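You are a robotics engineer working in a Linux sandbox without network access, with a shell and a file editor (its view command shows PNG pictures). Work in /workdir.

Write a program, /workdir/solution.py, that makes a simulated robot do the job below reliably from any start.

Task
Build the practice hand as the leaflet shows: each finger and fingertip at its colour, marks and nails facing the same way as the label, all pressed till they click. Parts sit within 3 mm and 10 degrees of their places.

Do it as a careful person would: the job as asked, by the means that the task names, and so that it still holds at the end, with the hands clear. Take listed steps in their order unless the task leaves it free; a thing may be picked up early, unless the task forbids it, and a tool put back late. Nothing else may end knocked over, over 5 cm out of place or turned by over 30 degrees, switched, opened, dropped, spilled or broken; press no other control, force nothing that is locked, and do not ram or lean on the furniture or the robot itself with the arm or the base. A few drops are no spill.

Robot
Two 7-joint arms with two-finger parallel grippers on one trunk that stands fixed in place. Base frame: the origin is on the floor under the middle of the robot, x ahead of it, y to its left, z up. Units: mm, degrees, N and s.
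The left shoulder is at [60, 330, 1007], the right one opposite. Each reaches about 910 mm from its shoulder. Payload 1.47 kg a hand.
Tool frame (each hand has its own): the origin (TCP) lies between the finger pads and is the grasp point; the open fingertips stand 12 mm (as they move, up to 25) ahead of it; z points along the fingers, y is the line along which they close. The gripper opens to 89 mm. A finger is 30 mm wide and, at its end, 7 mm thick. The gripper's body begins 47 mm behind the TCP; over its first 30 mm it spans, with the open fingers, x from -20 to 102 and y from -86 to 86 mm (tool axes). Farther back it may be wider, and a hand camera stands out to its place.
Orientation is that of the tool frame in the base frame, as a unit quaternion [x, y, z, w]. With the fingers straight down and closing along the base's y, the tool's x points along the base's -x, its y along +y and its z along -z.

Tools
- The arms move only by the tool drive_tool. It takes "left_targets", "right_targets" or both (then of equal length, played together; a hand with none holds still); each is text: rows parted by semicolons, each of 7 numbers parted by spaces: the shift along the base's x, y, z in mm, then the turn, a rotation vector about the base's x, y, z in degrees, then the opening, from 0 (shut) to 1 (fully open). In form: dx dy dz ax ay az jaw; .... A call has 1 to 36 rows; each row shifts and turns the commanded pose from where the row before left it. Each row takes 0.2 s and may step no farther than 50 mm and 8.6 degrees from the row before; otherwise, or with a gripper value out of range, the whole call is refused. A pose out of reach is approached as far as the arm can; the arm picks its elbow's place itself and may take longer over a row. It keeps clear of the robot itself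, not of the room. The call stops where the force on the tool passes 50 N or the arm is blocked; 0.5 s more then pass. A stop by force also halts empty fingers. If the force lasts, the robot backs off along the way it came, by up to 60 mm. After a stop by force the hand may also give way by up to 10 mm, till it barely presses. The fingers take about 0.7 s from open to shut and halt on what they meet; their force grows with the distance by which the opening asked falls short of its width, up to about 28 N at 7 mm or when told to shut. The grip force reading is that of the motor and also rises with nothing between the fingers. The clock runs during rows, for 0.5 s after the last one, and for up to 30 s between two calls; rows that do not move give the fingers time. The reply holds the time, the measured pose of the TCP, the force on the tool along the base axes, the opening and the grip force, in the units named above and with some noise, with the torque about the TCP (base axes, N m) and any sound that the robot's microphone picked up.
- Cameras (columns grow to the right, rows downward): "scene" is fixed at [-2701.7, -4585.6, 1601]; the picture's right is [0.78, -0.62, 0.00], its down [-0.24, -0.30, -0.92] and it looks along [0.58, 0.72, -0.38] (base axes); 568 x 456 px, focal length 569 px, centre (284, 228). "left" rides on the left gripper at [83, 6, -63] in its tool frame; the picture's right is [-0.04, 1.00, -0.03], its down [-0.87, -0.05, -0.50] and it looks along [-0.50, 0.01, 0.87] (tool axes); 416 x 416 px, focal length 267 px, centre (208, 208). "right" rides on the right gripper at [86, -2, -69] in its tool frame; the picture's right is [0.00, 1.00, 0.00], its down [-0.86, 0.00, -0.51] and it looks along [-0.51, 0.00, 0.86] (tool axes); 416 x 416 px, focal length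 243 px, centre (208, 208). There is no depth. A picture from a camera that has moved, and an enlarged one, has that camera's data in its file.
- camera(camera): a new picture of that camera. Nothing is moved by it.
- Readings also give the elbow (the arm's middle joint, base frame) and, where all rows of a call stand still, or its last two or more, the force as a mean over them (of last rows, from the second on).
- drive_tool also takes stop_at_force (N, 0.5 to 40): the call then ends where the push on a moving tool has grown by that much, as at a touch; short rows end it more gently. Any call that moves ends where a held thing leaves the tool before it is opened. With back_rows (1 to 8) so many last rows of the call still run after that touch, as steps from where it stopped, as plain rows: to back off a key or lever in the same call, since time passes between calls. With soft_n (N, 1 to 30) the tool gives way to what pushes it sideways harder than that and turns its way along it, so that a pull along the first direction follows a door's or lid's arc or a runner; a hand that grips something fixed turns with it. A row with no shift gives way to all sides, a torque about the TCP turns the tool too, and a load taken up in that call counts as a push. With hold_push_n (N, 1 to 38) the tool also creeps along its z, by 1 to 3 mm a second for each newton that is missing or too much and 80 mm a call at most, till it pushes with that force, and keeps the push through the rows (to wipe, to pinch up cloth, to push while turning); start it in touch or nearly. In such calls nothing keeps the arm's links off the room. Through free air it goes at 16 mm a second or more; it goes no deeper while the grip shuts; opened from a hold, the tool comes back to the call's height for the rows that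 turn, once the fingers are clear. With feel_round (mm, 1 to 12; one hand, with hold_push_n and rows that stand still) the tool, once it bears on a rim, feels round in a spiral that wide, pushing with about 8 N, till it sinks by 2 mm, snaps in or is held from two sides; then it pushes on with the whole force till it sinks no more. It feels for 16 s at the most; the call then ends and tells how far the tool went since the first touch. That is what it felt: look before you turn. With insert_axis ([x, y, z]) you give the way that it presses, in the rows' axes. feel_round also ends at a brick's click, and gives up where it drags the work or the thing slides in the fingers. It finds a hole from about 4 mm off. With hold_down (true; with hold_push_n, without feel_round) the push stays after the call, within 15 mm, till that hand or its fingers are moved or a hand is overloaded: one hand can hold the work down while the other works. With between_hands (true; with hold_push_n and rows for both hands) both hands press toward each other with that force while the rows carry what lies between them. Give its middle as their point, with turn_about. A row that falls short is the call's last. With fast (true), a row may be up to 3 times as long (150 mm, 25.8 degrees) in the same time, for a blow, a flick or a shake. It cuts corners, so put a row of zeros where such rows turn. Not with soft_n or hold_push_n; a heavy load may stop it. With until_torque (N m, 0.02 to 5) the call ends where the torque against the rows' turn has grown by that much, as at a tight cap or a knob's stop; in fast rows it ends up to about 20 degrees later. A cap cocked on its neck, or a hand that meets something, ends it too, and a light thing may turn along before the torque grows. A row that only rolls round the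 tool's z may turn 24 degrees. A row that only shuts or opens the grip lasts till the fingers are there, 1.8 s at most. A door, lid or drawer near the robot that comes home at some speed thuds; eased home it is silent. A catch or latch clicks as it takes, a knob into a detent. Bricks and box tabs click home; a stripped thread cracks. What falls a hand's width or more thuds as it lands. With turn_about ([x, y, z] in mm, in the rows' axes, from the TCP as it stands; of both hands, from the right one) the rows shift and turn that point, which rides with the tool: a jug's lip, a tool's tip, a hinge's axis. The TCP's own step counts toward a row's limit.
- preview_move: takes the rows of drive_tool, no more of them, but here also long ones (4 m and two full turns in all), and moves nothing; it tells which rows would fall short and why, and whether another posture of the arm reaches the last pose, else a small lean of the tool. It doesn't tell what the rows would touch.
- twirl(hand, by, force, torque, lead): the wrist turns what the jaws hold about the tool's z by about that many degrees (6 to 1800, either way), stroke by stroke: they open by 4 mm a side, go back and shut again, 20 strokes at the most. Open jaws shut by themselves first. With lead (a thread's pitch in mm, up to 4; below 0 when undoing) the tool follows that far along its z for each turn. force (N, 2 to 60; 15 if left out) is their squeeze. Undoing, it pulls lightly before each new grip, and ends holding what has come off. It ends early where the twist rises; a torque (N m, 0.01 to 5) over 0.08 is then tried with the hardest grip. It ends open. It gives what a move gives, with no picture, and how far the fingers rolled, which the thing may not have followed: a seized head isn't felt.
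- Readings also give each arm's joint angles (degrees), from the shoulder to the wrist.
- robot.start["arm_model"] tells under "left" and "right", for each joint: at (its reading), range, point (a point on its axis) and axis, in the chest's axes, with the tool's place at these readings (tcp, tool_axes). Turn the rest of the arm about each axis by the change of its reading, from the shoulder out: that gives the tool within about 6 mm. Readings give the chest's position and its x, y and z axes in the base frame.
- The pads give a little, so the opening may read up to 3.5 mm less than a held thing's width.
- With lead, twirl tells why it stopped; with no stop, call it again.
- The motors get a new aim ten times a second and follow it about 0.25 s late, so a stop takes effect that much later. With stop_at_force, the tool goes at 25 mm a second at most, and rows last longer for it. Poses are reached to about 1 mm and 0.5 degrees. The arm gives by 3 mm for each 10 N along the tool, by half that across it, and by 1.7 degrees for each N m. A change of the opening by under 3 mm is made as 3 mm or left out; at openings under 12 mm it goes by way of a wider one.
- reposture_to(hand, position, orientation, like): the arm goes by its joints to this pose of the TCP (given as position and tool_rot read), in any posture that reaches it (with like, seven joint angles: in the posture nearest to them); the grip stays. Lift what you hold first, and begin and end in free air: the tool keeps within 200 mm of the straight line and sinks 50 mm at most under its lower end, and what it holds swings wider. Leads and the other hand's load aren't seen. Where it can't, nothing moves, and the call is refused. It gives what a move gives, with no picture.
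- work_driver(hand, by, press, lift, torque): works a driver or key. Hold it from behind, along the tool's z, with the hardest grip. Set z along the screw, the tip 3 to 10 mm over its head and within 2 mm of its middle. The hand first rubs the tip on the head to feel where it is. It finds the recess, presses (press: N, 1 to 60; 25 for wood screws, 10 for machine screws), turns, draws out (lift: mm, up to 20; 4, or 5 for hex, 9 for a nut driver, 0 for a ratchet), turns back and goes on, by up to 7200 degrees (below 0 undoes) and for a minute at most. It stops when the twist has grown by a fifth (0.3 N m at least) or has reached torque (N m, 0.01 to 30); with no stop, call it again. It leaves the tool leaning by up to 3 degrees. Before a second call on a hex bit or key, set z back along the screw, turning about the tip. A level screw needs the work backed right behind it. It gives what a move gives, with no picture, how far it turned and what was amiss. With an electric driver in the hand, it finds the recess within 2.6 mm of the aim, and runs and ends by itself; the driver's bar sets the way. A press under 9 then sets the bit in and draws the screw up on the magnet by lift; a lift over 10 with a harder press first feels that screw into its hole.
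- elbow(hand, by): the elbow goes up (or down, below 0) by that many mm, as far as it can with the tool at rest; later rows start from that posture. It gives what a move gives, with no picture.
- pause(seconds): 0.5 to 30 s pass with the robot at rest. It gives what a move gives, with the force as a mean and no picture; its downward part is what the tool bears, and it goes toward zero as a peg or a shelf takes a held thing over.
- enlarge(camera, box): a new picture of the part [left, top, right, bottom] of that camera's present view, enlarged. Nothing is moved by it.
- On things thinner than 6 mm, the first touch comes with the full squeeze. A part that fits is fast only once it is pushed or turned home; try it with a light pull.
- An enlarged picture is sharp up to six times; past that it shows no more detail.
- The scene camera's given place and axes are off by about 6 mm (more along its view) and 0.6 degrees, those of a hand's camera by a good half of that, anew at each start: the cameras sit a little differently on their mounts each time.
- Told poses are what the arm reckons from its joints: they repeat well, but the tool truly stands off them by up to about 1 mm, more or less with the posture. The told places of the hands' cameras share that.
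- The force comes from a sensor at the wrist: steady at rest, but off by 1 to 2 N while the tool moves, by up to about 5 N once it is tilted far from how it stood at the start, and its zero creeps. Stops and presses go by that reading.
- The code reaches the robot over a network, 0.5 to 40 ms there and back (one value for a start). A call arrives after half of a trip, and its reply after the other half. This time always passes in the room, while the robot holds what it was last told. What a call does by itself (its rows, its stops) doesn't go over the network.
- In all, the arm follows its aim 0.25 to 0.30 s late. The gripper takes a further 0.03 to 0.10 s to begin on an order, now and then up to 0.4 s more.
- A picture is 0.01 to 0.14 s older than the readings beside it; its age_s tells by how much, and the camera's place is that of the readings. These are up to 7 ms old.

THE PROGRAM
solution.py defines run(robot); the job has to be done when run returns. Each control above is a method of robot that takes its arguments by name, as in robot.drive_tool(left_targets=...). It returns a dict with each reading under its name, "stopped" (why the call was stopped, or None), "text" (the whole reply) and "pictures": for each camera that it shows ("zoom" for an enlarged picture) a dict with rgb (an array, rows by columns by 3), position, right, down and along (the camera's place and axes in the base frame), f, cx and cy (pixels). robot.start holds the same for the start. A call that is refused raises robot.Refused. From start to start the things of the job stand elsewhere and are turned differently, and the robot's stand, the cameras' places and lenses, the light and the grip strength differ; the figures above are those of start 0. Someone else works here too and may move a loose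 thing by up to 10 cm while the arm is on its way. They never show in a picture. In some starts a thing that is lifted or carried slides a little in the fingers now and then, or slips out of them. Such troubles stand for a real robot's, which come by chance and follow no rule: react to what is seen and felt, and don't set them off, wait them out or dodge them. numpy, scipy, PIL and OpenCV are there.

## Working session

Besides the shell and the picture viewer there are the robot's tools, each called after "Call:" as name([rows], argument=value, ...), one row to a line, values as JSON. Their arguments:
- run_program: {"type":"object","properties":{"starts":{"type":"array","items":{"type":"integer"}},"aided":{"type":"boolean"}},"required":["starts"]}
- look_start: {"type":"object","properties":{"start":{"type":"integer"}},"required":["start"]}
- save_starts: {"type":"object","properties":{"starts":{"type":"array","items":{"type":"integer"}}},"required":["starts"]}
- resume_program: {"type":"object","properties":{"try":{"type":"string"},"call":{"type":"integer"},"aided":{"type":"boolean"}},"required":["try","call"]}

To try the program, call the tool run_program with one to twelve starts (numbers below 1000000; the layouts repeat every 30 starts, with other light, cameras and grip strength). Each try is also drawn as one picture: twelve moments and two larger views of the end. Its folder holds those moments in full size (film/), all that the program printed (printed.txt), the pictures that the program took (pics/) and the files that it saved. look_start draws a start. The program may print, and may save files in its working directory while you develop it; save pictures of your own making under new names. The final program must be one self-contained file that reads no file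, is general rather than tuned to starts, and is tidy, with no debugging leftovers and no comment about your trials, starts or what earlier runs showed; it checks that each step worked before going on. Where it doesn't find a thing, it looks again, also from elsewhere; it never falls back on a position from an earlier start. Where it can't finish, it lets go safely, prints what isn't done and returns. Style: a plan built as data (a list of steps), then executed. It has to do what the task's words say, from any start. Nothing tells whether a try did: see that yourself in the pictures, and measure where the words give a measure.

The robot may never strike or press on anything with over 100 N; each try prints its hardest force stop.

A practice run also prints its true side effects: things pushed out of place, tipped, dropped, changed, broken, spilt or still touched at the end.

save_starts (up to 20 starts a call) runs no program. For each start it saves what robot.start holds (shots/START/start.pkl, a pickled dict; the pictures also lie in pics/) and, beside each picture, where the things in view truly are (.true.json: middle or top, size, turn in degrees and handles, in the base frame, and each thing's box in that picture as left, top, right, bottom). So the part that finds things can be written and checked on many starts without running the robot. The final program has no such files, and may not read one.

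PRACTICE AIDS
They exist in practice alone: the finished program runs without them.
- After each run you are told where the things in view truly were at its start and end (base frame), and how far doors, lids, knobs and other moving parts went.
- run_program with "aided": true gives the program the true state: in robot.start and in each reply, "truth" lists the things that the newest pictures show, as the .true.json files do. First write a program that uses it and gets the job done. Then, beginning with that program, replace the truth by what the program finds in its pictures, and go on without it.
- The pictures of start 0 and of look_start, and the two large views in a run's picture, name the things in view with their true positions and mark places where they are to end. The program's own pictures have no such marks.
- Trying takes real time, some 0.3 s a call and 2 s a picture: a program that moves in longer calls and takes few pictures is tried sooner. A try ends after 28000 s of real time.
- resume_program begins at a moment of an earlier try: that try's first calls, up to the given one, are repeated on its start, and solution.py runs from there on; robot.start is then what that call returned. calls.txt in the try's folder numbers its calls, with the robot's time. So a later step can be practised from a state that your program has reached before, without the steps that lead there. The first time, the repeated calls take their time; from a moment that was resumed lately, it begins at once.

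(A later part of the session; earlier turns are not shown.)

```bash
cd /workdir && cat src/a_geom.py src/k_arms.py
```

```text
"""Builds the practice hand: palm on the stand, then the fingers, then the fingertips.

Lengths are in mm, angles in degrees, forces in N. Poses are 4 x 4 matrices.
Every part has its own frame: z runs up along it, and its mark or nail faces -y.
"""
from contextlib import suppress
from copy import copy
from dataclasses import dataclass, replace
from functools import cache
from itertools import chain, combinations, product

import cv2
import numpy as np
from scipy import ndimage
from scipy.optimize import least_squares
from scipy.spatial.transform import Rotation

cv2.setNumThreads(1)
RANDOM = np.random.default_rng(0)


# ---------------------------------------------------------------- geometry

EX, EY, UP = np.eye(3)
TOOL_DOWN = np.diag([1.0, -1.0, -1.0])


def norm(v):
    return np.linalg.norm(v, axis=-1)


def unit(v):
    v = np.asarray(v, float)
    return v / (norm(v)[..., None] + 1e-12)


def heading(degrees):
    a = np.radians(degrees)
    return np.stack([np.cos(a), np.sin(a), np.zeros_like(a)], -1)


def bearing(v):
    return np.degrees(np.arctan2(v[..., 1], v[..., 0]))


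def turn(rotvec):
    """The rotation matrix of a rotation vector given in degrees."""
    return Rotation.from_rotvec(np.asarray(rotvec, float), degrees=True).as_matrix()


def rotvec(R):
    return Rotation.from_matrix(R).as_rotvec(degrees=True)


def axes(z, x):
    """The frame whose z is given and whose x lies as near to the given one as it can."""
    z = unit(z)
    x = unit(x - z * np.sum(z * x, -1, keepdims=True))
    z = np.broadcast_to(z, x.shape)
    return np.stack([x, np.cross(z, x), z], -1)


def pose(p=(0, 0, 0), R=np.eye(3)):
    p, R = np.asarray(p, float), np.asarray(R, float)
    T = np.zeros(np.broadcast_shapes(p.shape[:-1], R.shape[:-2]) + (4, 4))
    T[..., :3, :3], T[..., :3, 3], T[..., 3, 3] = R, p, 1
    return T


def spun(degrees, p=(0, 0, 0)):
    """Poses that are turned about z alone."""
    return pose(p, turn(np.asarray(degrees, float)[..., None] * UP))


def invert(T):
    R = np.swapaxes(T[..., :3, :3], -1, -2)
    return pose(-(R @ T[..., :3, 3:])[..., 0], R)


def place(T, points):
    """Points (n, 3) of a frame, carried by its pose or poses."""
    return np.asarray(points, float) @ np.swapaxes(T[..., :3, :3], -1, -2) + T[..., None, :3, 3]


def point(T, p):
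    return place(T, [p])[..., 0, :]


def shifted(T, by):
    return pose(T[..., :3, 3] + by, T[..., :3, :3])


def apart(A, B):
    """Distance and angle between two poses."""
    return norm(A[:3, 3] - B[:3, 3]), norm(rotvec(A[:3, :3].T @ B[:3, :3]))


def halfway(A, B):
    return pose((A + B)[:3, 3] / 2, A[:3, :3] @ turn(rotvec(A[:3, :3].T @ B[:3, :3]) / 2))


def lattice(*ranges):
    return np.stack(np.meshgrid(*ranges, indexing='ij'), -1).reshape(-1, len(ranges)).astype(float)


# ---------------------------------------------------------------- the arms

SIDES = ('left', 'right')
OTHER = {'left': 'right', 'right': 'left'}
SHOULDER = {'left': np.array([60.0, 330, 1007]), 'right': np.array([60.0, -330, 1007])}
MIRROR = {'left': np.array([-1, 1, -1, 1, -1, 1, -1]), 'right': np.ones(7)}
UPPER_ARM, UPPER_BEND = np.hypot(52.5, 293), np.arctan2(52.5, 293)
FOREARM, FORE_BEND = np.hypot(77.5, 342.5), np.arctan2(77.5, 342.5)
STRAIGHT_ELBOW = np.degrees(UPPER_BEND + FORE_BEND)
TOOL_LENGTH, WRIST_OFFSET = 247, 76
FULL_OPENING = 89


@dataclass
class Posture:
    """Elbow-up postures for a stack of tool poses."""
    joints: np.ndarray
    spare: np.ndarray
    twist: np.ndarray
    wrist: np.ndarray
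    forearm: np.ndarray

    def ease(self):
        """How far each posture is from a stretched arm, a folded one or the last joint's end; below 0 is out."""
        return np.min([self.spare - 2, 2 * (160 - abs(self.twist)), 3 * (160 - self.joints[:, 3])], 0)


def posture(side, T):
    T = T.reshape(-1, 4, 4)
    x, z = T[:, :3, 0], T[:, :3, 2]
    flange = T[:, :3, 3] - TOOL_LENGTH * z - SHOULDER[side]
    fore = unit(flange * [1, 1, 0]) - 0.3 * UP
    for _ in range(6):
        outward = unit(fore - z * np.sum(fore * z, 1)[:, None])
        wrist = flange - WRIST_OFFSET * outward
        span = np.clip(norm(wrist), 120, UPPER_ARM + FOREARM - 0.01)
        lean = np.arctan2(norm(wrist[:, :2]), wrist[:, 2])
        upper = lean - UPPER_BEND - np.arccos((UPPER_ARM**2 + span**2 - FOREARM**2) / (2 * UPPER_ARM * span))
        lower = lean + FORE_BEND + np.arccos((FOREARM**2 + span**2 - UPPER_ARM**2) / (2 * FOREARM * span))
        radial = unit(wrist * [1, 1, 0])
        fore = radial * np.sin(lower)[:, None] + UP * np.cos(lower)[:, None]

    def angle(a, b, about):
        return np.arctan2(np.sum(np.cross(a, b) * about, 1), np.sum(a * b, 1))

    joints = np.stack([np.arctan2(wrist[:, 1], wrist[:, 0]), upper, 0 * upper, lower - upper,
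                       angle(np.cross(UP, radial), np.cross(outward, z), fore),
                       np.arccos(np.clip(np.sum(fore * z, 1), -1, 1)), angle(outward, x, z)], 1)
    return Posture(np.degrees(joints) * MIRROR[side], UPPER_ARM + FOREARM - norm(wrist), twist(side, T),
                   wrist + SHOULDER[side], fore)


def lean_and_yaw(T):
    """A tool's turn as a yaw about the vertical, followed by a lean from pointing straight down."""
    axis = np.cross(-UP, T[..., :3, 2])
    lean = unit(axis) * np.degrees(np.arctan2(norm(axis), -T[..., 2, 2]))[..., None]
    return lean, bearing((turn(-lean) @ T[..., :3, :3])[..., 0])


def twist(side, T):
    """The tool's yaw against the arm that reaches out to it."""
    return (lean_and_yaw(T)[1] - bearing(T[..., :3, 3] - SHOULDER[side]) + 180) % 360 - 180


def glide(side, A, B, step):
    """Tool poses along the straight line from A to B, rolling the way that the last joint allows."""
    ends = np.array([A, B])
    lean, yaw = lean_and_yaw(ends)[0], twist(side, ends) + bearing(ends[:, :3, 3] - SHOULDER[side])
    ends = np.column_stack([ends[:, :3, 3], lean, yaw])
    change = ends[1] - ends[0]
    count = np.ceil(max(1, norm(change[:3]) / step, (norm(change[3:6]) + abs(change[6])) / 8.2))
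    way = ends[0] + np.arange(1, count + 1)[:, None] / count * change
    return pose(way[:, :3], turn(way[:, 3:6]) @ turn(way[:, 6:] * UP) @ TOOL_DOWN)


def reach_to(points):
    """How far out from the nearer shoulder these points lie."""
    return np.min([norm((points - shoulder)[..., :2]) for shoulder in SHOULDER.values()], 0)


def within_reach(side, T):
    """This tool pose, drawn in toward the shoulder if the arm falls short of it."""
    drawn = shifted(T, np.arange(0, 300, 5)[:, None] * unit((SHOULDER[side] - T[:3, 3]) * [1, 1, 0]))
    return drawn[np.argmax(posture(side, drawn).spare > 2)]


def drawn_in(side, T):
    """An easy pose near this one: higher, nearer the shoulder, and with the tool straight down."""
    out = (T[:3, 3] - SHOULDER[side]) * [1, 1, 0]
    yaw = bearing(out) + np.clip(twist(side, T), -140, 140)
    return pose(T[:3, 3] + unit(out) * (np.clip(norm(out), 450, 620) - norm(out)) + 40 * UP, turn(yaw * UP) @ TOOL_DOWN)


# ---------------------------------------------------------------- driving the arms

class Setback(Exception):
    """Something went otherwise than planned; a new look and a new try may mend it."""


class Lost(Exception):
    """The job cannot go on."""


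class Arms:
    """The robot's controls, in terms of poses."""

    def __init__(self, robot):
        self.robot, self.reading = robot, robot.start
        self.jaw = {side: self.opening(side) for side in SIDES}
        self.lens = {side: View(robot.start['pictures'][side]) for side in SIDES}
        self.mount = {side: invert(self.tool(side)) @ self.lens[side].told for side in SIDES}
        self.correction = dict.fromkeys(SIDES, np.eye(4))
        self.aim, self.clicks = {side: self.tool(side) for side in SIDES}, 0

    def tool(self, side):
        return pose(self.reading[f'{side}_position'], Rotation.from_quat(self.reading[f'{side}_tool_rot']).as_matrix())

    def opening(self, side):
        return self.reading[f'{side}_opening']

    def commanded(self, side):
        """The pose from which the next rows count. The tool comes to rest a little off it."""
        aim, tool = self.aim[side], self.tool(side)
        return halfway(aim, tool) if max(apart(aim, tool)) < 1.3 else tool

    def drive(self, side, poses=(), still=2, **options):
        """Runs through the poses, a row each, and then stands still for some rows. Tells why it stopped, if it did."""
        poses = list(poses)
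        poses += [poses[-1] if poses else self.commanded(side)] * still
        while poses:
            track = np.array([self.commanded(side)] + poses[:34])
            turns = rotvec(track[1:, :3, :3] @ track[:-1, :3, :3].swapaxes(1, 2))
            rows = np.column_stack([np.diff(track[:, :3, 3], axis=0), turns])
            parts = int(max(norm(rows[0, :3]) / 49, norm(turns[0]) / 8.5)) + 1
            if parts > 3:
                return 'off its way'
            rows = [rows[0] / parts] * parts + list(rows[1:])
            text = ';'.join(' '.join(f'{value:.3f}' for value in (*row, self.jaw[side] / FULL_OPENING)) for row in rows)
            self.reading = self.robot.drive_tool(**{f'{side}_targets': text}, **options)
            self.aim[side] = track[-1]
            self.clicks += any('heard' in line and 'snap' in line for line in self.reading['text'].splitlines())
            if self.reading['stopped']:
                return self.reading['stopped']
            del poses[:34]

    def slide(self, side, goal, step, **options):
        return self.drive(side, glide(side, self.tool(side), goal, step), **options)

    def shift(self, side, by, step, **options):
        return self.slide(side, shifted(self.tool(side), by), step, **options)

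    def set_jaw(self, side, opening):
        self.jaw[side] = min(opening, FULL_OPENING)
        self.drive(side, still=3)
        return self.opening(side)

    def joints(self, side):
        return np.array(self.reading[f'{side}_joint angles'])

    def wound_up(self, side):
        """Whether the arm is far from its usual elbow-up posture."""
        return abs(posture(side, self.tool(side)).joints[0] - self.joints(side)).max() > 40

    def reposture(self, side, *goals):
        """Brings the arm into its usual posture, at the first of these poses that it can go to."""
        for T in goals:
            with suppress(self.robot.Refused):
                self.reading = self.robot.reposture_to(hand=side, position=T[:3, 3].tolist(), like=posture(side, T).joints[0].tolist(),
                                                       orientation=Rotation.from_matrix(T[:3, :3]).as_quat().tolist())
                return

    def aimed(self, side, target, distance, azimuth, tilt, yaw):
        """The tool's pose from which its camera has the target in the open part of its picture."""
        sight = heading(azimuth) * np.sin(np.radians(tilt)) - UP * np.cos(np.radians(tilt))
        R = axes(sight, heading(yaw)) @ axes(self.mount[side][:3, :3] @ (0, -0.21, 1), EX).T
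        return pose(target - sight * distance - R @ self.mount[side][:3, 3], R)

    def picture(self, side, points=None):
        """A view from that hand's camera, enlarged to these points if any are given."""
        lens = self.lens[side]
        lens.camera = self.tool(side) @ self.mount[side] @ self.correction[side]
        at = np.array([(0, 0), lens.size]) if points is None else np.clip(lens.project(points), 0, lens.size)
        half = int(np.clip(np.ptp(at, axis=0).max(), lens.size[0] / 6, lens.size[0]) / 2)
        middle = np.clip((at.min(0) + at.max(0)) / 2, half, lens.size - half).astype(int)
        reply = self.robot.enlarge(camera=side, box=np.append(middle - half, middle + half).tolist())
        picture = reply['pictures']['zoom']
        return View(picture, side, camera_pose(picture) @ invert(self.mount[side]), self.opening(side), self.correction[side])
```

```bash
cd /workdir && cat src/l_look.py
```

```text
# ---------------------------------------------------------------- getting about and looking

ROUGH_TABLE = 760
PARKED = {side: pose((330, 420 * np.sign(SHOULDER[side][1]), 1120), TOOL_DOWN) for side in SIDES}
# Views over all that the arms reach: x and y looked at, distance, bearing and tilt of the look, yaw of the tool.
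LOOKOUTS = {'left': [(660, 40, 440, -45, 18, 45), (620, 200, 440, -100, 12, -95),
                     (680, 330, 450, 60, 20, 0), (660, 400, 440, 0, 10, 70)],
            'right': [(660, -300, 350, 60, 18, 0), (680, -130, 350, -60, 18, 75),
                      (660, -20, 350, 45, 18, -60), (640, -220, 350, 0, 5, -30)]}


@dataclass
class Hold:
    """A part in a hand, how far it may have slid across its axis, and how often it has failed to go in."""
    side: str
    grip: Grip
    slack: float = 1
    misses: int = 0


def around(centre, radius):
    return centre + radius * unit(lattice(*[(-1, 0, 1)] * 3))


class Explorer:
    """Moves one arm at a time clear of everything, and keeps the scene up to date."""

    def __init__(self, robot):
        self.arms = Arms(robot)
        self.scene = self.hold = self.busy = self.goal = None
        self.white = {}

    def survey(self):
        arms, views = self.arms, []
        for side in SIDES:
            arms.jaw[side] = FULL_OPENING
            arms.shift(side, (PARKED[side] - arms.tool(side))[2, 3] * UP, 40)
            arms.reposture(side, PARKED[side])
            arms.slide(side, PARKED[side], 40)
        for side in SIDES:
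            own = []
            for x, y, *look in LOOKOUTS[side]:
                arms.slide(side, within_reach(side, arms.aimed(side, np.array([x, y, ROUGH_TABLE]), *look)), 40)
                own.append(arms.picture(side))
            arms.slide(side, PARKED[side], 40)
            self.white[side] = table_colour(own, ROUGH_TABLE)
            views += [classified(view, self.white[side], ROUGH_TABLE) for view in own]
        arms.correction, table = calibrate(views, ROUGH_TABLE)
        self.scene = Scene(table)
        self.scene.take_in(views)

    def load(self, side):
        """Points on what that hand holds, in the tool's frame."""
        if self.hold and self.hold.side == side:
            return place(invert(self.hold.grip.pose), self.scene.held.shape.corners[::7, 0])
        return np.zeros((1, 3))

    def travel(self, side, goal, room=None):
        """Takes the tool over everything to that pose, once the other arm is out of the way."""
        arms, room = self.arms, room or Room(self.scene.relief())
        if self.busy == OTHER[side]:
            self.travel(self.busy, PARKED[self.busy], room)
            self.unwind()
        if arms.joints(side)[3] < STRAIGHT_ELBOW:
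            arms.reposture(side, within_reach(side, arms.tool(side)))
        self.busy = side
        self.goal = goal = within_reach(side, goal)
        start, opening = arms.tool(side), arms.opening(side)
        openings = sorted([opening, opening if self.hold else arms.jaw[side]])
        ways = [room.way(side, [start, *vias, goal], openings, self.load(side)) for vias in ([], [drawn_in(side, start), drawn_in(side, goal)])]
        way = max(ways, key=lambda way: min(posture(side, way).ease().min(), -3))
        stopped = arms.drive(side, [*glide(side, start, way[0], 20), *(T for A, B in zip([way[0], *way], way) for T in glide(side, A, B, 30)),
                                    way[-1], *glide(side, way[-1], goal, 10)])
        self.check_hold()
        if stopped or max(apart(arms.tool(side), goal)) > 12:
            raise Setback(f'the {side} arm did not get there ({stopped})')

    def unwind(self):
        """Where the busy arm has got into an odd posture: takes it high up, and there into its usual one."""
        arms, side = self.arms, self.busy
        if arms.wound_up(side):
            with suppress(Setback):
                self.travel(side, shifted(arms.tool(side), (1170 - arms.tool(side)[2, 3]) * UP))
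            arms.reposture(side, within_reach(side, drawn_in(side, arms.tool(side))), arms.tool(side))

    def check_hold(self):
        if self.hold and self.arms.opening(self.hold.side) < self.hold.grip.width - 6:
            raise Setback(f'the {self.scene.held.name} is no longer in the grip')

    def look(self, side, points):
        view = classified(self.arms.picture(side, points), self.white[side], self.scene.table)
        if self.hold:
            view.load = [replace(self.scene.held, pose=view.tool @ invert(self.hold.grip.pose))]
        return view

    def look_around(self, centre, radius, count, tilt=27):
        """Views of a place from several sides."""
        side = min(SIDES, key=lambda side: norm(centre - SHOULDER[side]) - 60 * (side == self.busy))
        if self.hold:
            side = self.hold.side
        azimuth, yaw, distance = lattice(range(0, 360, 20), range(0, 360, 20), (280, 360, 440)).T
        tools, room = self.arms.aimed(side, centre, distance[:, None], azimuth, tilt, yaw), Room(self.scene.relief())
        eyes = point(tools, self.arms.mount[side][:3, 3])
        sights = eyes[:, None] + (centre - eyes)[:, None] * np.linspace(0, 0.6, 25)[:, None]
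        clear = np.min([posture(side, tools).ease(), room.headroom(tools, FULL_OPENING, FULL_OPENING, 11) - 25,
                        room.arm_headroom(side, tools), room.above(place(tools, self.load(side)), 14) - 20, room.above(sights, 14)], 0)
        cost, views = 10 * np.maximum(-clear, 0) + norm(lean_and_yaw(tools)[0]) + distance / 3, []
        if not self.hold:
            self.arms.jaw[side] = FULL_OPENING
        for _ in range(count):
            k = np.argmin(cost + abs(twist(side, tools) - twist(side, self.arms.tool(side))) / 5)
            self.travel(side, tools[k], room)
            views.append(self.look(side, around(centre, radius)))
            cost += 2 * np.maximum(100 - abs((azimuth - azimuth[k] + 180) % 360 - 180), 0)
        return views

    def hunt(self, thing, centre):
        """Looks for a thing around a point, and then all over the table."""
        scene = self.scene
        spots = zone_grid(170, scene.table).reshape(-1, 3)
        spots = sorted(spots[scene.at_hand(spots)], key=lambda spot: norm(spot - centre))
        for spot in [np.append(centre[:2], scene.table)] + spots:
            with suppress(Setback):
                views = self.look_around(spot, 110 + thing.shape.radius, 3)
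                if thing.pose is not None and scene.confirm(thing, views, FOUND) or scene.find(thing, views):
                    return
        raise Lost(f'the {thing.name} is nowhere to be seen')

    def find_parts(self):
        scene = self.scene
        rack = scene.things['rack']
        for thing in rack, scene.things['stand'], scene.things['palm']:
            if thing.pose is None:
                self.hunt(thing, np.append(ZONE.mean(0), scene.table))
        views = [view for x in (-105, 105) for view in self.look_around(point(rack.pose, (x, 0, 0)), 155, 3)]
        parts = [thing for thing in scene.things.values() if thing.round]
        for part in parts + parts:
            scene.find(part, views)
        scene.confirm(rack, views)
        for part in parts:
            if part.pose is None:
                with suppress(Lost):
                    self.hunt(part, rack.middle)
```

```bash
cd /workdir && cat src/m_build.py
```

```text
# ---------------------------------------------------------------- taking, inserting and pressing

TRIES = 36
EASY_REACH = 660
DOWNWARD = [0, 0, -1]


class Builder(Explorer):

    def __init__(self, robot):
        super().__init__(robot)
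        self.stand_drawn_by, self.tried = np.zeros(3), []

    def fit_part(self, name):
        """Brings a part to its place and presses it home, coming back from setbacks."""
        part, self.tried = self.scene.things[name], []
        for _ in range(TRIES):
            try:
                (self.deliver if self.hold else self.take)(part)
                self.tried.append(self.goal)
            except Setback as setback:
                print(f'{name}: {setback}')
                self.tried.append(self.goal)
                self.recover()
            if part.fitted:
                return
        raise Lost(f'the {name} would not go home')

    def recover(self):
        """Gets the busy hand clear, and finds what has left its grip."""
        side, tool = self.busy, self.arms.tool(self.busy)
        self.arms.slide(side, within_reach(side, shifted(tool, 20 * UP)), 5, stop_at_force=15)
        self.unwind()
        try:
            self.check_hold()
        except Setback:
            part, self.scene.held, self.hold = self.scene.held, None, None
            self.hunt(part, tool[:3, 3])

    def take(self, part):
        arms, scene = self.arms, self.scene
        if part.pose is None:
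            self.hunt(part, part.home[:3, 3])
        if part.kind == 'palm' and not part.upright:
            self.hunt(part.base, part.base.middle)
        side, grip, room = self.line_up(part)
        T = part.pose @ grip.pose
        arms.set_jaw(side, room.widest(T, grip.width))
        self.lower_round(side, T, grip, room)
        if not 0.6 * grip.width < arms.set_jaw(side, 0) < grip.width + 6:
            arms.set_jaw(side, room.widest(T, grip.width))
            raise Setback('the grip missed it')
        scene.held, self.hold = part, Hold(side, Grip(invert(part.pose) @ arms.tool(side), arms.opening(side)))
        self.measure(self.look_at_load(), sag=0.6)
        self.hold.slack = 1 if part.upright else 8
        at_home = np.all(np.less(apart(part.pose, part.home), (part.depth / 3, 10)))
        if at_home and self.press(arms.clicks) or arms.shift(side, 15 * UP, 4, stop_at_force=14) and at_home:
            self.let_go(part.home)
            part.fitted = True
        else:
            arms.shift(side, 25 * UP, 10)
            self.check_hold()

    def line_up(self, part):
        """Hovers over the part till a fresh look bears out the chosen grip."""
        arms, scene, seen = self.arms, self.scene, False
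        for _ in range(6):
            route = Route(scene, part, self.tried)
            if not route.exists():
                self.make_way(part)
                raise Setback('there was no room to take it')
            side, grip = route.first_grip({side: arms.tool(side) for side in SIDES})
            T = part.pose @ grip.pose
            top = place(part.pose, part.hull)[:, 2].max() - point(T, 25 * UP)[2]
            hover = within_reach(side, shifted(T, (top + 20 + part.shape.radius / 2) * UP))
            if seen and side == self.busy and max(apart(arms.tool(side), hover)) < 25:
                arms.slide(side, hover, 5, stop_at_force=6)
                return side, grip, route.room
            arms.jaw[side] = min(grip.width + 40, FULL_OPENING)
            self.travel(side, hover)
            seen = scene.confirm(part, [self.look(side, around(part.middle, part.shape.radius + 22))])
            if not seen:
                self.hunt(part, part.middle)
        raise Setback('it does not keep still')

    def lower_round(self, side, T, grip, room):
        """Lowers the open pads round a part. Where they are to end just over the ground, they feel for it."""
        arms = self.arms
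        gap = room.headroom(T, grip.width, grip.width + 5) + (finger_reach(arms.jaw[side]) - finger_reach(grip.width)) * T[2, 2]
        touch = self.feel_down(side, T, beyond=gap + 2.5 if gap < 4 else 0)
        if touch is not None and touch + gap > 4:
            raise Setback('the pads met something on their way down')
        arms.slide(side, T if touch is None else shifted(T, (touch + gap) * UP), 2, still=1)

    def feel_down(self, side, T, beyond, slow=6):
        """Lowers the tool to that pose and so far beyond. Tells how high over the pose it touched, if it did."""
        arms, start = self.arms, self.arms.commanded(side)
        heights = np.minimum([30, slow, -beyond], start[2, 3] - T[2, 3])
        stops = [start, *shifted(T, heights[:, None] * UP)]
        if arms.drive(side, [P for A, B, step in zip(stops, stops[1:], (5, 5, 1.5)) for P in glide(side, A, B, step)], stop_at_force=3.5):
            return arms.tool(side)[2, 3] - T[2, 3]

    def look_at_load(self, *more):
        side = self.hold.side
        return self.look(side, np.vstack([place(self.arms.tool(side), self.load(side) * 1.2), *more]))

    def measure(self, view, sag=4):
        """Notes how the held part sits in the pads. One view hardly tells a sag from a shift, so the likely sag is given."""
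        scene, hold, expected = self.scene, self.hold, view.load[0].pose
        T, score = scene.settle(scene.held, expected, [view], scene.covers(scene.held, [view]), (sag, hold.slack, 1, 8, 8, 4),
                                axes(view.tool[:3, 1], UP), trust=0.025)
        if score > (0.12 if max(apart(T, expected)) < 12 else 0.25):
            hold.grip, view.load[0].pose = replace(hold.grip, pose=invert(T) @ view.tool), T

    def deliver(self, part):
        """Takes the held part to its next stop."""
        scene, clicks = self.scene, self.arms.clicks
        kind, stop = Route(scene, part, self.tried).next_stop(self.hold.side, self.hold.grip)
        if kind in ('start', 'spot'):
            return self.set_down(stop)
        base = part.base if kind == 'home' else scene.things[kind]
        seat = invert(base.pose) @ stop
        self.insert(base, seat, force=10 if kind == 'home' else 6)
        if kind != 'home':
            self.let_go(base.pose @ seat)
            return scene.confirm(part, self.look_around(part.middle, part.shape.radius + 30, 2))
        clicked = self.press(clicks)
        self.let_go(part.home)
        part.fitted = clicked
        if not clicked:
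            raise Setback('it did not click')

    def set_down(self, stop):
        side, planned = self.hold.side, self.hold.grip.pose
        self.travel(side, shifted(stop @ planned, 30 * UP))
        self.measure(self.look_at_load())
        if max(apart(planned, self.hold.grip.pose)) > 8:
            raise Setback('it has shifted in the grip')
        for _ in range(2):
            touch = self.feel_down(side, stop @ self.hold.grip.pose, beyond=8, slow=10) or 0
            self.check_hold()
            if touch < 4:
                break
        if touch > 12:
            self.scene.note_clutter(stop[:3, 3])
            raise Setback('its place is taken')
        self.let_go(stop)

    def insert(self, base, seat, force):
        """Puts the held part into a seat on the base, with no more than that force."""
        arms, scene, hold, part = self.arms, self.scene, self.hold, self.scene.held
        side, clicks = hold.side, arms.clicks
        # Held by its wrist, the palm fills the camera's view.
        blind = part.kind == 'palm' and not part.upright

        def tool_at(height, spin=0):
            return shifted(base.pose @ seat @ spun(spin) @ hold.grip.pose, height * UP)

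        def look_at_base():
            view = self.look(side, around(point(base.pose, seat[:3, 3]), 110))
            return view, blind or scene.confirm(scene.whole(base), [view], CONFIRMED - 0.05)

        planned = tool_at(0)
        self.travel(side, tool_at(part.depth + (20 if blind else 60)))
        afar, seen = look_at_base()
        if not seen:
            self.hunt(scene.whole(base), base.middle)
        if max(apart(planned, tool_at(0))) > 8:
            raise Setback(f'the {base.name} has moved')
        self.travel(side, tool_at(part.depth + 14))
        near = self.look_at_load(around(point(base.pose, seat[:3, 3]), 30 if part.round else 65))
        self.measure(near)
        if not blind:
            scene.refine(base, [near, afar])
        if max(apart(planned, tool_at(0))) > 10:
            raise Setback('it has shifted in the grip')
        spin = (0, 0, 5, -5)[hold.misses % 4]
        arms.slide(side, tool_at(part.depth + 5, spin), 3, stop_at_force=6)
        self.feel_down(side, tool_at(0, spin), beyond=2, slow=30)
        inside = np.clip(arms.tool(side)[2, 3] - 3, tool_at(0.72 * part.depth)[2, 3], tool_at(part.depth)[2, 3])
        if arms.tool(side)[2, 3] < tool_at(0.55 * part.depth)[2, 3] or self.ease_in(inside, force):
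            return
        arms.drive(side, hold_push_n=force, feel_round=4, insert_axis=DOWNWARD)
        sunk = self.ease_in(inside, force)
        look_at_base()
        if arms.clicks == clicks and (not sunk or norm((arms.tool(side) - tool_at(0))[:2, 3]) > 5 + hold.slack / 2):
            hold.misses += 1
            arms.shift(side, part.depth * UP, 3)
            raise Setback('it would not go in')

    def ease_in(self, height, force):
        """Pushes down and gives way sideways. Tells whether the tool gets below that height."""
        self.check_hold()
        self.arms.drive(self.hold.side, still=14, hold_push_n=force, soft_n=1, insert_axis=DOWNWARD)
        self.check_hold()
        return self.arms.tool(self.hold.side)[2, 3] < height

    def press(self, clicks):
        """Presses harder and harder till the part clicks, or slides in the pads. Tells whether it has clicked."""
        arms, side = self.arms, self.hold.side
        lowest = (self.scene.held.home @ self.hold.grip.pose)[2, 3] - 4
        for force in (16, 25, 32, 38):
            self.check_hold()
            if arms.clicks == clicks and arms.tool(side)[2, 3] > lowest:
                arms.drive(side, still=12, hold_push_n=force, soft_n=2, insert_axis=DOWNWARD)
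        return arms.clicks > clicks

    def let_go(self, T):
        """Leaves the held part at that pose, and draws the hand clear of it."""
        arms, scene, part, side = self.arms, self.scene, self.scene.held, self.hold.side
        tool = arms.tool(side)
        arms.set_jaw(side, Room(scene.relief()).widest(tool, self.hold.grip.width))
        part.pose, scene.held, self.hold = T, None, None
        top = place(T, part.hull)[:, 2].max() - point(tool, 25 * UP)[2]
        arms.slide(side, within_reach(side, shifted(tool, (top + 15) * UP if part.round else -50 * tool[:3, 2])), 10, still=1)

    def push(self, thing, shifts):
        """Pushes a thing along the table by the first of these shifts that there is room for. Tells how far it went."""
        arms, scene, before = self.arms, self.scene, thing.middle
        for by in shifts:
            if stroke := push_stroke(scene, thing, by):
                side, start, end = stroke
                arms.jaw[side] = 0
                self.travel(side, shifted(start, 35 * UP))
                touch = self.feel_down(side, start, beyond=0)
                if touch is None or touch < 3:
                    arms.slide(side, shifted(end, (0 if touch is None else touch + 1) * UP), 2.5, stop_at_force=22)
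                    scene.put(thing, shifted(thing.pose, by + (arms.tool(side) - end)[:3, 3] * [1, 1, 0]))
                    arms.shift(side, -12 * unit(by), 4, stop_at_force=10)
                arms.shift(side, 30 * UP, 5, stop_at_force=10)
                self.hunt(scene.whole(thing), thing.middle)
                break
        return thing.middle - before

    def make_way(self, part):
        """Where no grip takes the part home: looks afresh, then draws the stand nearer or pushes the part aside."""
        scene = self.scene

        def helps(by):
            before, part.pose = part.pose, shifted(part.pose, by)
            exists, part.pose = Route(scene, part).exists(), before
            return exists

        for view in self.look_around(part.middle, 170, 4):
            scene.carve(view)
        self.hunt(part, part.middle)
        if np.isinf(Route(scene, part).put[1]).all():
            self.draw_stand_near(norm(self.stand_drawn_by) + 25)
        elif not helps(0):
            thing = scene.things['rack'] if part.upright and part.round else part
            shifts = [by for by in RANDOM.permutation(free_shifts(scene, thing, 20)) if norm(by) > 12]
            self.push(thing, chain(filter(helps, shifts[:20]), shifts * (thing is part)))

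    def draw_stand_near(self, most=44):
        """Pushes the stand a little toward the robot, if the hand's places lie beyond easy reach."""
        stand = self.scene.things['stand']
        for _ in range(4):
            shifts = np.vstack([np.zeros(3), free_shifts(self.scene, stand, 44)])
            lack = np.maximum(reach_to(place(stand.pose, list(SOCKETS.values())) + shifts[:, None]).max(1) - EASY_REACH, 0)
            useful = (lack < lack[0] - 7) & (norm(self.stand_drawn_by + shifts) < most + 0.5)
            order = np.argsort(lack + norm(shifts) / 4)
            self.stand_drawn_by += self.push(stand, shifts[order[useful[order]]][:40])

    def inspect(self):
        """Looks at the finished hand from three sides."""
        scene = self.scene
        hand = scene.whole(scene.things['stand'])
        views = self.look_around(hand.middle, 130, 3, tilt=45)
        scene.confirm(hand, views)
        for part in scene.members(hand)[1:]:
            T, score = scene.settle(part, part.home, views, scene.covers(part, views), trust=0.05)
            distance, angle = apart(T, part.home)
            if score < CONFIRMED / 2 or distance > 3 or angle > 10:
                print(f'The {part.name} clicked, but it does not look right in its place.')

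    def withdraw(self):
        """Puts down what is still held, and takes the hands clear."""
        if self.hold:
            with suppress(Setback):
                self.set_down(self.scene.held.pose)
        if self.busy:
            with suppress(Setback):
                self.travel(self.busy, PARKED[self.busy])


# ---------------------------------------------------------------- the job

ORDER = ('teal', 'yellow', 'red', 'pink', 'purple')
PLAN = [
    ('survey',),
    ('find_parts',),
    ('draw_stand_near',),
    ('fit_part', 'palm'),
    *(('fit_part', f'{colour} finger') for colour in ORDER),
    *(('fit_part', f'{colour} tip') for colour in ORDER),
    ('inspect',),
]


def run(robot):
    builder = Builder(robot)
    for number, (step, *arguments) in enumerate(PLAN):
        try:
            getattr(builder, step)(*arguments)
        except (Lost, Setback, robot.Refused) as trouble:
            print(f'Stopped: {trouble}. Not done:', ', '.join(' '.join(step).replace('_', ' ') for step in PLAN[number:]))
            break
    builder.withdraw()
```

```bash
cd /workdir && cat src/i_room.py src/j_plan.py dev/wrap.py
```

```text
# ---------------------------------------------------------------- room for the arm

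# The gripper's body, its neck, the block at its back and the camera, as boxes in the tool's frame.
BODY = np.array([((-20, -50, -78), (30, 50, -47)), ((-38, -48, -170), (40, 48, -79)), ((-60, -18, -122), (-38, 18, -80)),
                 ((30, -24, -100), (102, 28, -52)), ((102, -24, -96), (110, 28, -64))])


def hull_points(boxes, step):
    """Points on the boxes' faces, but for the faces that look along y, which always stand upright."""
    points = []
    for low, high in boxes:
        grid = lattice(*(np.linspace(a, b, int(np.ceil((b - a) / step)) + 1) for a, b in zip(low, high)))
        points.append(grid[((grid == low) | (grid == high))[:, ::2].any(1)])
    return np.concatenate(points).astype(np.float32)


@cache
def gripper_points(width, opening):
    """Points on the gripper as it moves between two openings, in groups by the gap that they keep sideways."""
    shut, wide = finger_boxes(width), finger_boxes(opening)
    shut[:, 0, 1], shut[:, 1, 1] = np.minimum(shut, wide)[:, 0, 1], np.maximum(shut, wide)[:, 1, 1]
    return [(hull_points(BODY, 14), 7), (hull_points(shut[4:], 8), 4), (hull_points(shut[:4], 4), 1)]


class Room:
    """The free space above a map of heights."""

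    def __init__(self, relief):
        self.relief, self.grown = relief, {}

    def above(self, points, gap):
        """How far each set of points lies above all that is within that gap of it."""
        if gap not in self.grown:
            self.grown[gap] = cv2.dilate(self.relief, disc(gap) if gap < 10 else np.ones((2 * gap, 2 * gap), np.uint8))
        return (points[..., 2] - self.grown[gap][cells(points)]).min(-1)

    def headroom(self, tools, width, opening, more=0):
        """How far the gripper could sink from each of these poses."""
        return np.min([self.above(place(tools, points), gap + more) - gap // 4
                       for points, gap in gripper_points(round(width), round(opening))], 0)

    def arm_headroom(self, side, tools):
        arm = posture(side, tools)
        forearm = arm.wrist[:, None] - arm.forearm[:, None] * np.arange(0, 250, 60)[:, None]
        points = np.concatenate([place(tools, lattice([0], [0], (-200, -247, -290))), forearm], 1)
        return np.minimum(self.above(points, 26) - 55, self.above(points, 48) - 38)

    def widest(self, T, width):
        """The opening with which to go round something of that width at this pose."""
        least = min(self.headroom(T, width, width + 5), 1) - 0.3
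        return next(min(width + more, FULL_OPENING) for more in (16, 12, 9, 7, 5)
                    if more == 5 or self.headroom(T, width, min(width + 2 * more - 5, 110)) >= least)

    def way(self, side, stops, opening, load):
        """Tool poses through these stops, raised so that the gripper and its load pass over everything."""
        path = np.concatenate([stops[:1]] + [glide(side, A, B, 24) for A, B in zip(stops, stops[1:])])
        spare = np.min([self.headroom(path, *opening, 11), self.above(place(path, load), 14),
                        self.arm_headroom(side, path) + 10], 0)
        z = path[:, 2, 3] + np.maximum(14 - spare, 0)
        for _ in range(len(z)**2):
            z[1:-1] = np.maximum(z[1:-1], (z[:-2] + z[2:]) / 2)
        path[:, 2, 3] = z
        return path


# ---------------------------------------------------------------- how to hold a part, and where to change the hold

EYE, SIGHT = (85, 0, -66), np.linspace(0.12, 0.8, 12)[:, None]


@dataclass
class Grip:
    """The tool's pose in a part's frame, the part's width between the pads, and what speaks against this hold."""
    pose: np.ndarray
    width: float
    cost: float = 0


def side_grips(width, span, spins, leans, depths, lows):
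    """Holds across a part's axis, which the pads must cover somewhere within the span.

    The tool is spun about that axis and leans from it. Its pads reach so low, and some depth past the axis."""
    spin, lean, depth, low = lattice(spins, leans, depths, lows).T
    R, reach = turn(lean[:, None] * EY) @ TOOL_DOWN, finger_reach(width)
    pad_end = np.column_stack([15 * abs(R[:, 0, 0]) - depth, 0 * depth, low - 15 * R[:, 2, 0]])
    poses = spun(spin) @ pose(pad_end - reach * R[:, :, 2], R)
    x, _, z = np.moveaxis(place(invert(poses), lattice([0], [0], np.arange(*span))), -1, 0)
    covered = ramp(np.min([15 - abs(x), reach - z, z - reach + 38], 0), -1, 3).sum(1)
    return [Grip(T @ flip, width, 6 / length) for flip in spun([0, 180]) for T, length in zip(poses, covered) if length > 2.5]


def grips(part):
    """Holds for the part when it stands, the usual ones for it as it lies now, and further ones for tight places."""
    up, further = bearing(part.pose[2, :3]), []
    if part.kind == 'palm':
        standing = side_grips(29, (84, 112), (0, 180), (0, 8, 16, 25, 35), [20], [88])
        lying = [grip for lean, depth in product((45, 52, 60, 75, 90, 105, 120), (3, 7, 11))
                 for grip in side_grips(56, (0, 26), [90 * np.sign(up)], [lean], [depth], [below_flare(lean, depth)])]
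    else:
        length = 17 if part.kind == 'tip' else part.shape.high[2] - 9
        lows = (1.5, 6) if part.kind == 'tip' else (length - 24, length - 11)
        standing = side_grips(17, (0, length), range(0, 360, 15), (0, 10, 20, 32), (15, 7), lows)
        lows = (1.5, length - 8) + ((-1, -3) if part.kind == 'tip' else (length / 2 - 7, length - 18))
        lying = side_grips(17, (0, length), [up], (30, 37, 45, 52, 60), (6.5, 4), lows)
        further = side_grips(17, (0, length), up + np.arange(-18, 19, 9), (30, 37, 45, 52, 60, *range(70, 151, 10)),
                             (6.5, 4), np.arange(-22.5, length - 4, 4))
        ends = part.shape.low[2], part.shape.high[2]
        further += [Grip(spun(up + lean, np.mean(ends) * UP) @ pose((finger_reach(np.ptp(ends)) - depth, aside, 0), axes(-EX, sign * EY)),
                         np.ptp(ends), 4 - depth / 5 + abs(aside) / 10)
                    for lean, depth, aside, sign in product((0, 20, -20, 35, -35), (6, 3), (0, 9, -9), (1, -1))]

    def clears_body(grip):
        points = place(invert(grip.pose), part.hull)[:, None]
        return not np.all((points > BODY[:, 0] - 3) & (points < BODY[:, 1] + 3), -1).any()

    return [list(filter(clears_body, group)) for group in ((standing, [], []) if part.upright else (standing, lying, further))]


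def below_flare(lean, depth):
    """How low the pads must reach on the palm's wrist for their upper edge to stay below its flare."""
    lean = np.radians(lean)
    return 27 - 30 * np.sin(lean) - max(0, (4.5 + depth) / np.tan(lean))


def free_spots(scene, room, radius, count=7):
    """Places near the stand that are level within that radius and have the most room around them."""
    grid = zone_grid(1, 0)
    grid[..., 2] = room.relief
    level = (cv2.morphologyEx(room.relief, cv2.MORPH_GRADIENT, disc(1)) < 1) & (scene.inland > 0)
    low = room.relief < scene.table + BOARD_THICKNESS + 1
    level, low = (cv2.distanceTransform(area.astype(np.uint8), cv2.DIST_L2, 3)[::5, ::5] for area in (level & low, low))
    grid, inland = grid[::5, ::5], scene.inland[::5, ::5]
    merit = (np.minimum(low, 70) - norm(grid - scene.things['stand'].middle) / 12 - abs(reach_to(grid) - 560) / 5
             - np.maximum(110 - inland, 0) / 2 - 1000 * ((level < radius) | (inland < 50)))
    spots = []
    while len(spots) < count and merit.max() > -500:
        spots.append(grid[np.unravel_index(merit.argmax(), merit.shape)])
        merit[norm(grid - spots[-1]) < 70] = -1000
    return spots


class Route:
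    """The cheapest ways for a part from where it is to its home, with stops at which the hold is changed.

    Tool poses cost more for each time that they have been tried."""

    def __init__(self, scene, part, tried=()):
        self.part, self.tried, self.room = part, tried, Room(scene.relief([part]))
        self.kinds, self.stops = map(np.array, zip(('start', part.pose), ('home', part.home), *self.stopovers(scene)))
        on_end = (part.kind == 'palm') & (self.kinds == 'spot') & (self.stops[:, 2, 2] > 0.9)
        self.drop = np.select([on_end | (self.kinds == 'stand'), self.kinds == 'spot'], [10, 3.5])
        standing, lying, further = grips(part)
        many = 400 if part.kind == 'finger' else 100
        self.grips = lying + self.best(standing, 1, many) + (self.best(further, 0, 120) if lying else self.best(standing, 0, many))
        self.put, self.take = self.costs(self.grips)
        toll = 5 + norm(self.stops[:, :3, 3] - part.home[:3, 3]) / 500 + 12 * (on_end | (self.kinds == 'palm'))
        toll[:2] = 30, 0
        self.rest = np.where(self.kinds == 'home', 0, 1000.0)
        for _ in range(4):
            self.onward = (self.put + self.rest[:, None, None]).min(0)
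            self.rest = np.minimum(self.rest, toll + (self.take + self.onward).min((1, 2), initial=np.inf))

    def stopovers(self, scene):
        """Free spots on the table, and the holes or the peg that keep the part upright, either way round."""
        part, rests = self.part, []
        if not part.upright:
            R = turn(-bearing(part.pose[:3, 2]) * UP) @ part.pose[:3, :3]
            rests.append(axes(EX, R[:, 0]) if part.round else R)
        if part.kind != 'finger':
            rests.append(np.eye(3))
        outline = part.shape.corners[::7, 0]
        for R, spot in product(rests, free_spots(scene, self.room, 42 if part.kind == 'palm' else 18)):
            T = spun(range(0, 360, 30), spot) @ pose(-R @ (0, 0, part.shape.middle[2]), R)
            T = shifted(T, -scene.gap(part, T)[:, None] * UP)
            yield from (('spot', stop) for stop in T[self.room.above(place(T, outline), 9) > -0.5])
        if part.kind == 'palm':
            yield from (('stand', stop) for stop in part.home @ spun((0, 180)))
        if part.kind == 'finger':
            for name, holes in ('rack', RACK_HOLES), ('palm', sorted(set(SOCKETS.values()) - {part.seat})):
                T = np.array([scene.things[name].pose @ spun(spin, hole) for hole, spin in product(holes, (0, 180))])
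                yield from ((name, stop) for stop in T[self.room.above(T[:, None, :3, 3], 11) > -3])

    def best(self, grips, stop, count):
        """So many grips that are cheap at this stop, with the tool turned in as many ways as may be."""
        cost = self.costs(grips, [stop])[1, 0].min(1)
        grips = [grips[k] for k in np.argsort(cost) if cost[k] < np.inf]
        rank = crowding(9.1 * np.reshape([grip.pose[:3, 1:3] for grip in grips], (-1, 6)) + 10.5)
        return [grips[k] for k in np.argsort(np.sort(cost)[:len(rank)] + rank / 2)[:count]]

    def costs(self, grips, stops=slice(None), grace=0):
        """What it costs to put the part down, and to take it up: at each stop, with each grip, by each hand."""
        tools = self.stops[stops, None] @ np.reshape([grip.pose for grip in grips], (-1, 4, 4))
        widths, own = np.reshape([(grip.width, grip.cost) for grip in grips], (-1, 2)).T
        lean = np.degrees(np.arccos(-tools[..., 2, 2].clip(-1, 1)))
        cost = np.full((2, *lean.shape, 2), np.inf)
        for width in set(widths):
            stop, grip = np.nonzero((widths == width) & (lean < 64 + 2 * grace) & (abs(tools[..., 2, 1]) < 0.35))
            if not len(stop):
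                continue
            T, drop, at_home = tools[stop, grip], self.drop[stops][stop], self.kinds[stops][stop] == 'home'
            tight, roomy = (self.room.headroom(T, width, width + 5 - 2 * grace, more) - 0.5 for more in (0, 3))
            base = own[grip] + (lean[stop, grip] / 50)**2 + at_home * lean[stop, grip] / 5
            base += np.maximum(-tight, 0) / 5 + 1.5 * (roomy < np.minimum(tight, 0) - 1)
            sights = point(T, EYE)[:, None] * SIGHT + self.stops[stops][stop, None, :3, 3] * (1 - SIGHT)
            base += 1.5 * (self.room.above(sights, 4) < -12)
            for before in self.tried:
                base += 2.5 * np.exp(-(norm((T - before)[:, :2, 3]) / 30)**2 - 3 * np.square(T - before)[:, :3, :3].sum((1, 2)))
            base = np.where([tight < -drop - grace * (drop > 0), tight < 0], np.inf, base)
            for k, side in enumerate(SIDES):
                ease = np.minimum(posture(side, T).ease(), posture(side, shifted(T, 40 * UP)).ease()) + grace
                ease[self.room.arm_headroom(side, T) < -3 * grace] = -1
                cost[:, stop, grip, k] = base + np.where(ease < 0, np.inf, 2 * np.exp(-abs(ease) / 20))
        return cost

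    def exists(self):
        return (self.take[0] + self.onward).min(initial=np.inf) < 1000

    def first_grip(self, tools):
        """The hand and the grip to begin with. Of equals, that is best which a tool is nearest to."""
        totals = self.take[0] + self.onward
        for (g, grip), (k, side) in product(enumerate(self.grips), enumerate(SIDES)):
            distance, angle = apart(tools[side], self.stops[0] @ grip.pose)
            totals[g, k] += min(angle / 20, 1.5) if distance < 150 else 1.5
        g, k = np.unravel_index(totals.argmin(), totals.shape)
        return SIDES[k], self.grips[g]

    def next_stop(self, side, grip):
        """The kind and the pose of the stop to go to with this hold, which is never quite as it was planned."""
        totals = self.costs([grip], grace=2)[0, :, 0, SIDES.index(side)] + self.rest
        return self.kinds[totals.argmin()], self.stops[totals.argmin()]


# ---------------------------------------------------------------- how to push a thing along the table

def free_shifts(scene, thing, longest):
    """The level shifts that take the thing neither into another one nor to the table's edge."""
    shifts = heading(np.arange(0.0, 360, 10))[:, None] * np.arange(4, longest + 1, 4)[:, None]
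    points = place(thing.pose, thing.shape.corners[::3, 0])
    room = Room(scene.relief([other for other in scene.known() if other.round and not other.upright] + scene.members(thing)))
    moved = points + shifts[:, :, None]
    free = (room.above(moved, 1) > min(room.above(points, 1), 0) - 3) & (scene.inland[cells(moved)].min(-1) > 25)
    return shifts[np.minimum.accumulate(free, 1)]


def push_stroke(scene, thing, by):
    """The hand whose shut pads can push the thing by that much, and the two ends of its stroke; or None."""
    points, way, strokes = place(thing.pose, thing.shape.corners[:, 0]) - thing.middle, unit(by), {}
    crowded, cleared = Room(scene.relief()), Room(scene.relief(scene.members(thing)))
    rear = thing.middle + points[:, 2].min() * UP + way * (points[abs(points @ np.cross(way, UP)) < 12] @ way).min()
    for side, yaw, lean in product(SIDES, range(0, 360, 90), (0, 10, 20, 30)):
        R = turn(lean * unit(np.cross(rear - SHOULDER[side], UP))) @ turn((bearing(way) + yaw) * UP) @ TOOL_DOWN
        touching = rear - way * (9 if yaw % 180 else 15) - finger_reach(0) * R[:, 2]
        path = pose(touching + way * np.linspace(-16, norm(by), 20)[:, None], R)
        rise = 2 - min(cleared.headroom(path, 0, 0, 1).min(), crowded.headroom(path[0], 0, 0, 3), crowded.above(place(path[0], hull_points(BODY, 14)), 22))
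        path = shifted(path, rise * UP)
        if rise < 16 and posture(side, shifted(path, 40 * UP)).ease().min() > 0 and crowded.arm_headroom(side, path).min() > 0:
            strokes[rise + lean / 10 + abs(twist(side, path[0])) / 200] = side, path[0], path[-1]
    return strokes[min(strokes)] if strokes else None


# ================= DEV WRAPPER
import pickle, time, traceback, os
np.set_printoptions(precision=1,suppress=True,linewidth=200)
Arms.force=lambda s,side: np.array(s.reading[side+'_wrist_force'])
_L=open('log.txt','w'); _TR=open('trace.txt','w'); _B=[None]; _N=[0,0]
def log(*a): print('%5.0f c%d'%(_B[0].arms.reading['t'],_N[1]),*a,file=_L,flush=True)
def _p(T): return 'None' if T is None else '%s z%s yaw%.0f'%(T[:3,3],(T[:3,2]*100).round().astype(int),bearing(T[:3,0]))
def _d(A,B): D=invert(A)@B; return 'd%s r%s'%(D[:3,3],rotvec(D[:3,:3]))
def _wrap(cls,name,after=None,before=None):
    f=getattr(cls,name)
    def g(self,*a,**k):
        b=before(self,*a,**k) if before else None
        r=f(self,*a,**k)
        if after: after(self,r,b,*a,**k)
        return r
    g.__name__=name; setattr(cls,name,g)
class _Count:
    def __init__(s,r): s.r=r; s.start=r.start; s.Refused=r.Refused
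    def __getattr__(s,n):
        def g(**k):
            r=getattr(s.r,n)(**k); _N[1]+=1
            h=[l for l in r['text'].splitlines() if 'heard' in l or 'reach' in l]
            if h: log('   !',str(h)[:200])
            if n in('drive_tool','reposture_to'):
                sd='left' if 'left_targets' in k or k.get('hand')=='left' else 'right'
                print(_N[1],n[:5],sd,r[sd+'_position'],np.round(r[sd+'_joint angles']).astype(int),r[sd+'_wrist_force'],r[sd+'_opening'],file=_TR,flush=True)
            if n=='reposture_to' and _N[1]>8: log('   REPOSTURE')
            if n=='enlarge': _T.clear(); _T.update({t['name']:t for t in (r.get('truth') or []) if isinstance(t,dict) and 'name' in t})
            if n=='drive_tool' and r['stopped'] and k.get('stop_at_force')!=3.5: log('   STOP',k.get('stop_at_force'),r['stopped'][:150])
            return r
        return g
_T={}
_TN={'rack':'pink parts board','stand':'practice hand stand','palm':'plastic palm','red finger':'plastic thumb','yellow finger':'plastic index finger','teal finger':'plastic long finger','purple finger':'plastic ring finger','pink finger':'plastic little finger',**{c+' tip':c+' fingertip' for c in COLOURS}}
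def _err(th,T):
    t=_T.get(_TN.get(th.name))
    try: return '' if t is None or T is None or th.kind=='stand' else 'err%s'%(point(T,th.shape.middle)-t['centre']).round().astype(int)
    except Exception: return ''
def _init(self,r,b,robot): _B[0]=self; self.arms.robot=_Count(robot)
_wrap(Explorer,'__init__',_init)
def _state():
    B=_B[0]; S=B.scene
    return dict(table=S.table,things={n:(t.pose,t.fitted) for n,t in S.things.items()},held=S.held and S.held.name,hold=B.hold and (B.hold.side,B.hold.grip.pose,B.hold.grip.width),
        clutter=S.clutter.astype(np.int16),inland=(S.inland[0,0],S.inland[100,0],S.inland[0,100]),white=B.white,correction=B.arms.correction,mount=B.arms.mount,busy=B.busy,call=_N[1],jaw=B.arms.jaw,
        lens={s:(v.f,v.centre) for s,v in B.arms.lens.items()})
def _pic(self,v,b,*a):
    _N[0]+=1; v.n=_N[0]
    d=dict(side=v.side,tool=v.tool,opening=v.opening,pic=dict(rgb=v.rgb,f=v.f,cx=v.centre[0]+.5,cy=v.centre[1]+.5,position=v.told[:3,3],along=v.told[:3,2],right=v.told[:3,0]))
    d['truth']=dict(_T)
    if _B[0].scene: d['state']=_state()
    pickle.dump(d,open('v%03d.pkl'%v.n,'wb'))
_wrap(Arms,'picture',_pic)
_wrap(Scene,'accept',lambda s,r,b,th,T,q,l: log('  see v%d'%_N[0],th.name,'%.2f'%q,'' if r else 'REJECTED',_d(b,T) if b is not None and T is not None else _p(T),_err(th,T)),lambda s,th,T,q,l: th.pose)
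_wrap(Scene,'settle',lambda s,r,b,th,T,*a,**k: th is s.held and log('  inhand v%d %.2f'%(_N[0],r[1]),_d(T,r[0]),_err(th,r[0])))
_wrap(Scene,'refine',lambda s,r,b,base,v: log('  refine',base.name,_d(b,base.pose)),lambda s,base,v: base.pose)
def _lean(T): return 'lean %.0f'%norm(lean_and_yaw(T)[0])
_wrap(Route,'first_grip',lambda s,r,b,*a: log(' grip',r[0],'w%.0f'%r[1].width,_lean(s.stops[0]@r[1].pose),'twist %.0f'%twist(r[0],s.stops[0]@r[1].pose),'padend',point(r[1].pose,25*UP),'total %.1f'%(s.take[0]+s.onward).min()))
_wrap(Route,'next_stop',lambda s,r,b,side,g,*a: log(' next',r[0],_p(r[1]),_lean(r[1]@g.pose),'twist %.0f'%twist(side,r[1]@g.pose),'cam','low' if (r[1]@g.pose)[2,0]<0 else 'high'))
_wrap(Builder,'feel_down',lambda s,r,b,side,T,**k: log('  feel',None if r is None else round(r,1),k,'off',(s.arms.tool(side)-T)[:3,3],'F',s.arms.force(side)))
_wrap(Arms,'set_jaw',lambda s,r,b,side,o: log('  jaw %.0f -> %.1f'%(o,r),'F',s.force(side)))
_wrap(Arms,'drive',lambda s,r,b,side,*a,**k: ('hold_push_n' in k or r and 'stop_at_force' not in k) and log('  push',k.get('hold_push_n'),r or '','moved',(s.tool(side)-b)[:3,3],'%.1fdeg'%apart(b,s.tool(side))[1],'F',s.force(side),'op',s.opening(side)),lambda s,side,*a,**k: s.tool(side))
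_wrap(Explorer,'hunt',None,lambda s,th,c: log(' HUNT',th.name,c))
_wrap(Builder,'fit_part',lambda s,r,b,n: log('DONE',n),lambda s,n: (log('PART',n),pickle.dump(_state(),open('s_%s.pkl'%n.replace(' ','_'),'wb'))))
_wrap(Builder,'push',lambda s,r,b,th,sh: r.any() and log(' PUSHED',th.name,r))
_wrap(Setback,'__init__',lambda s,r,b,m: log('SETBACK',m))
_run=run
def run(robot):
    t=time.time()
    try: _run(robot)
    except Exception: print(traceback.format_exc()[-900:])
    print('real %.0fs cpu %.0fs'%(time.time()-t,time.process_time()))
```

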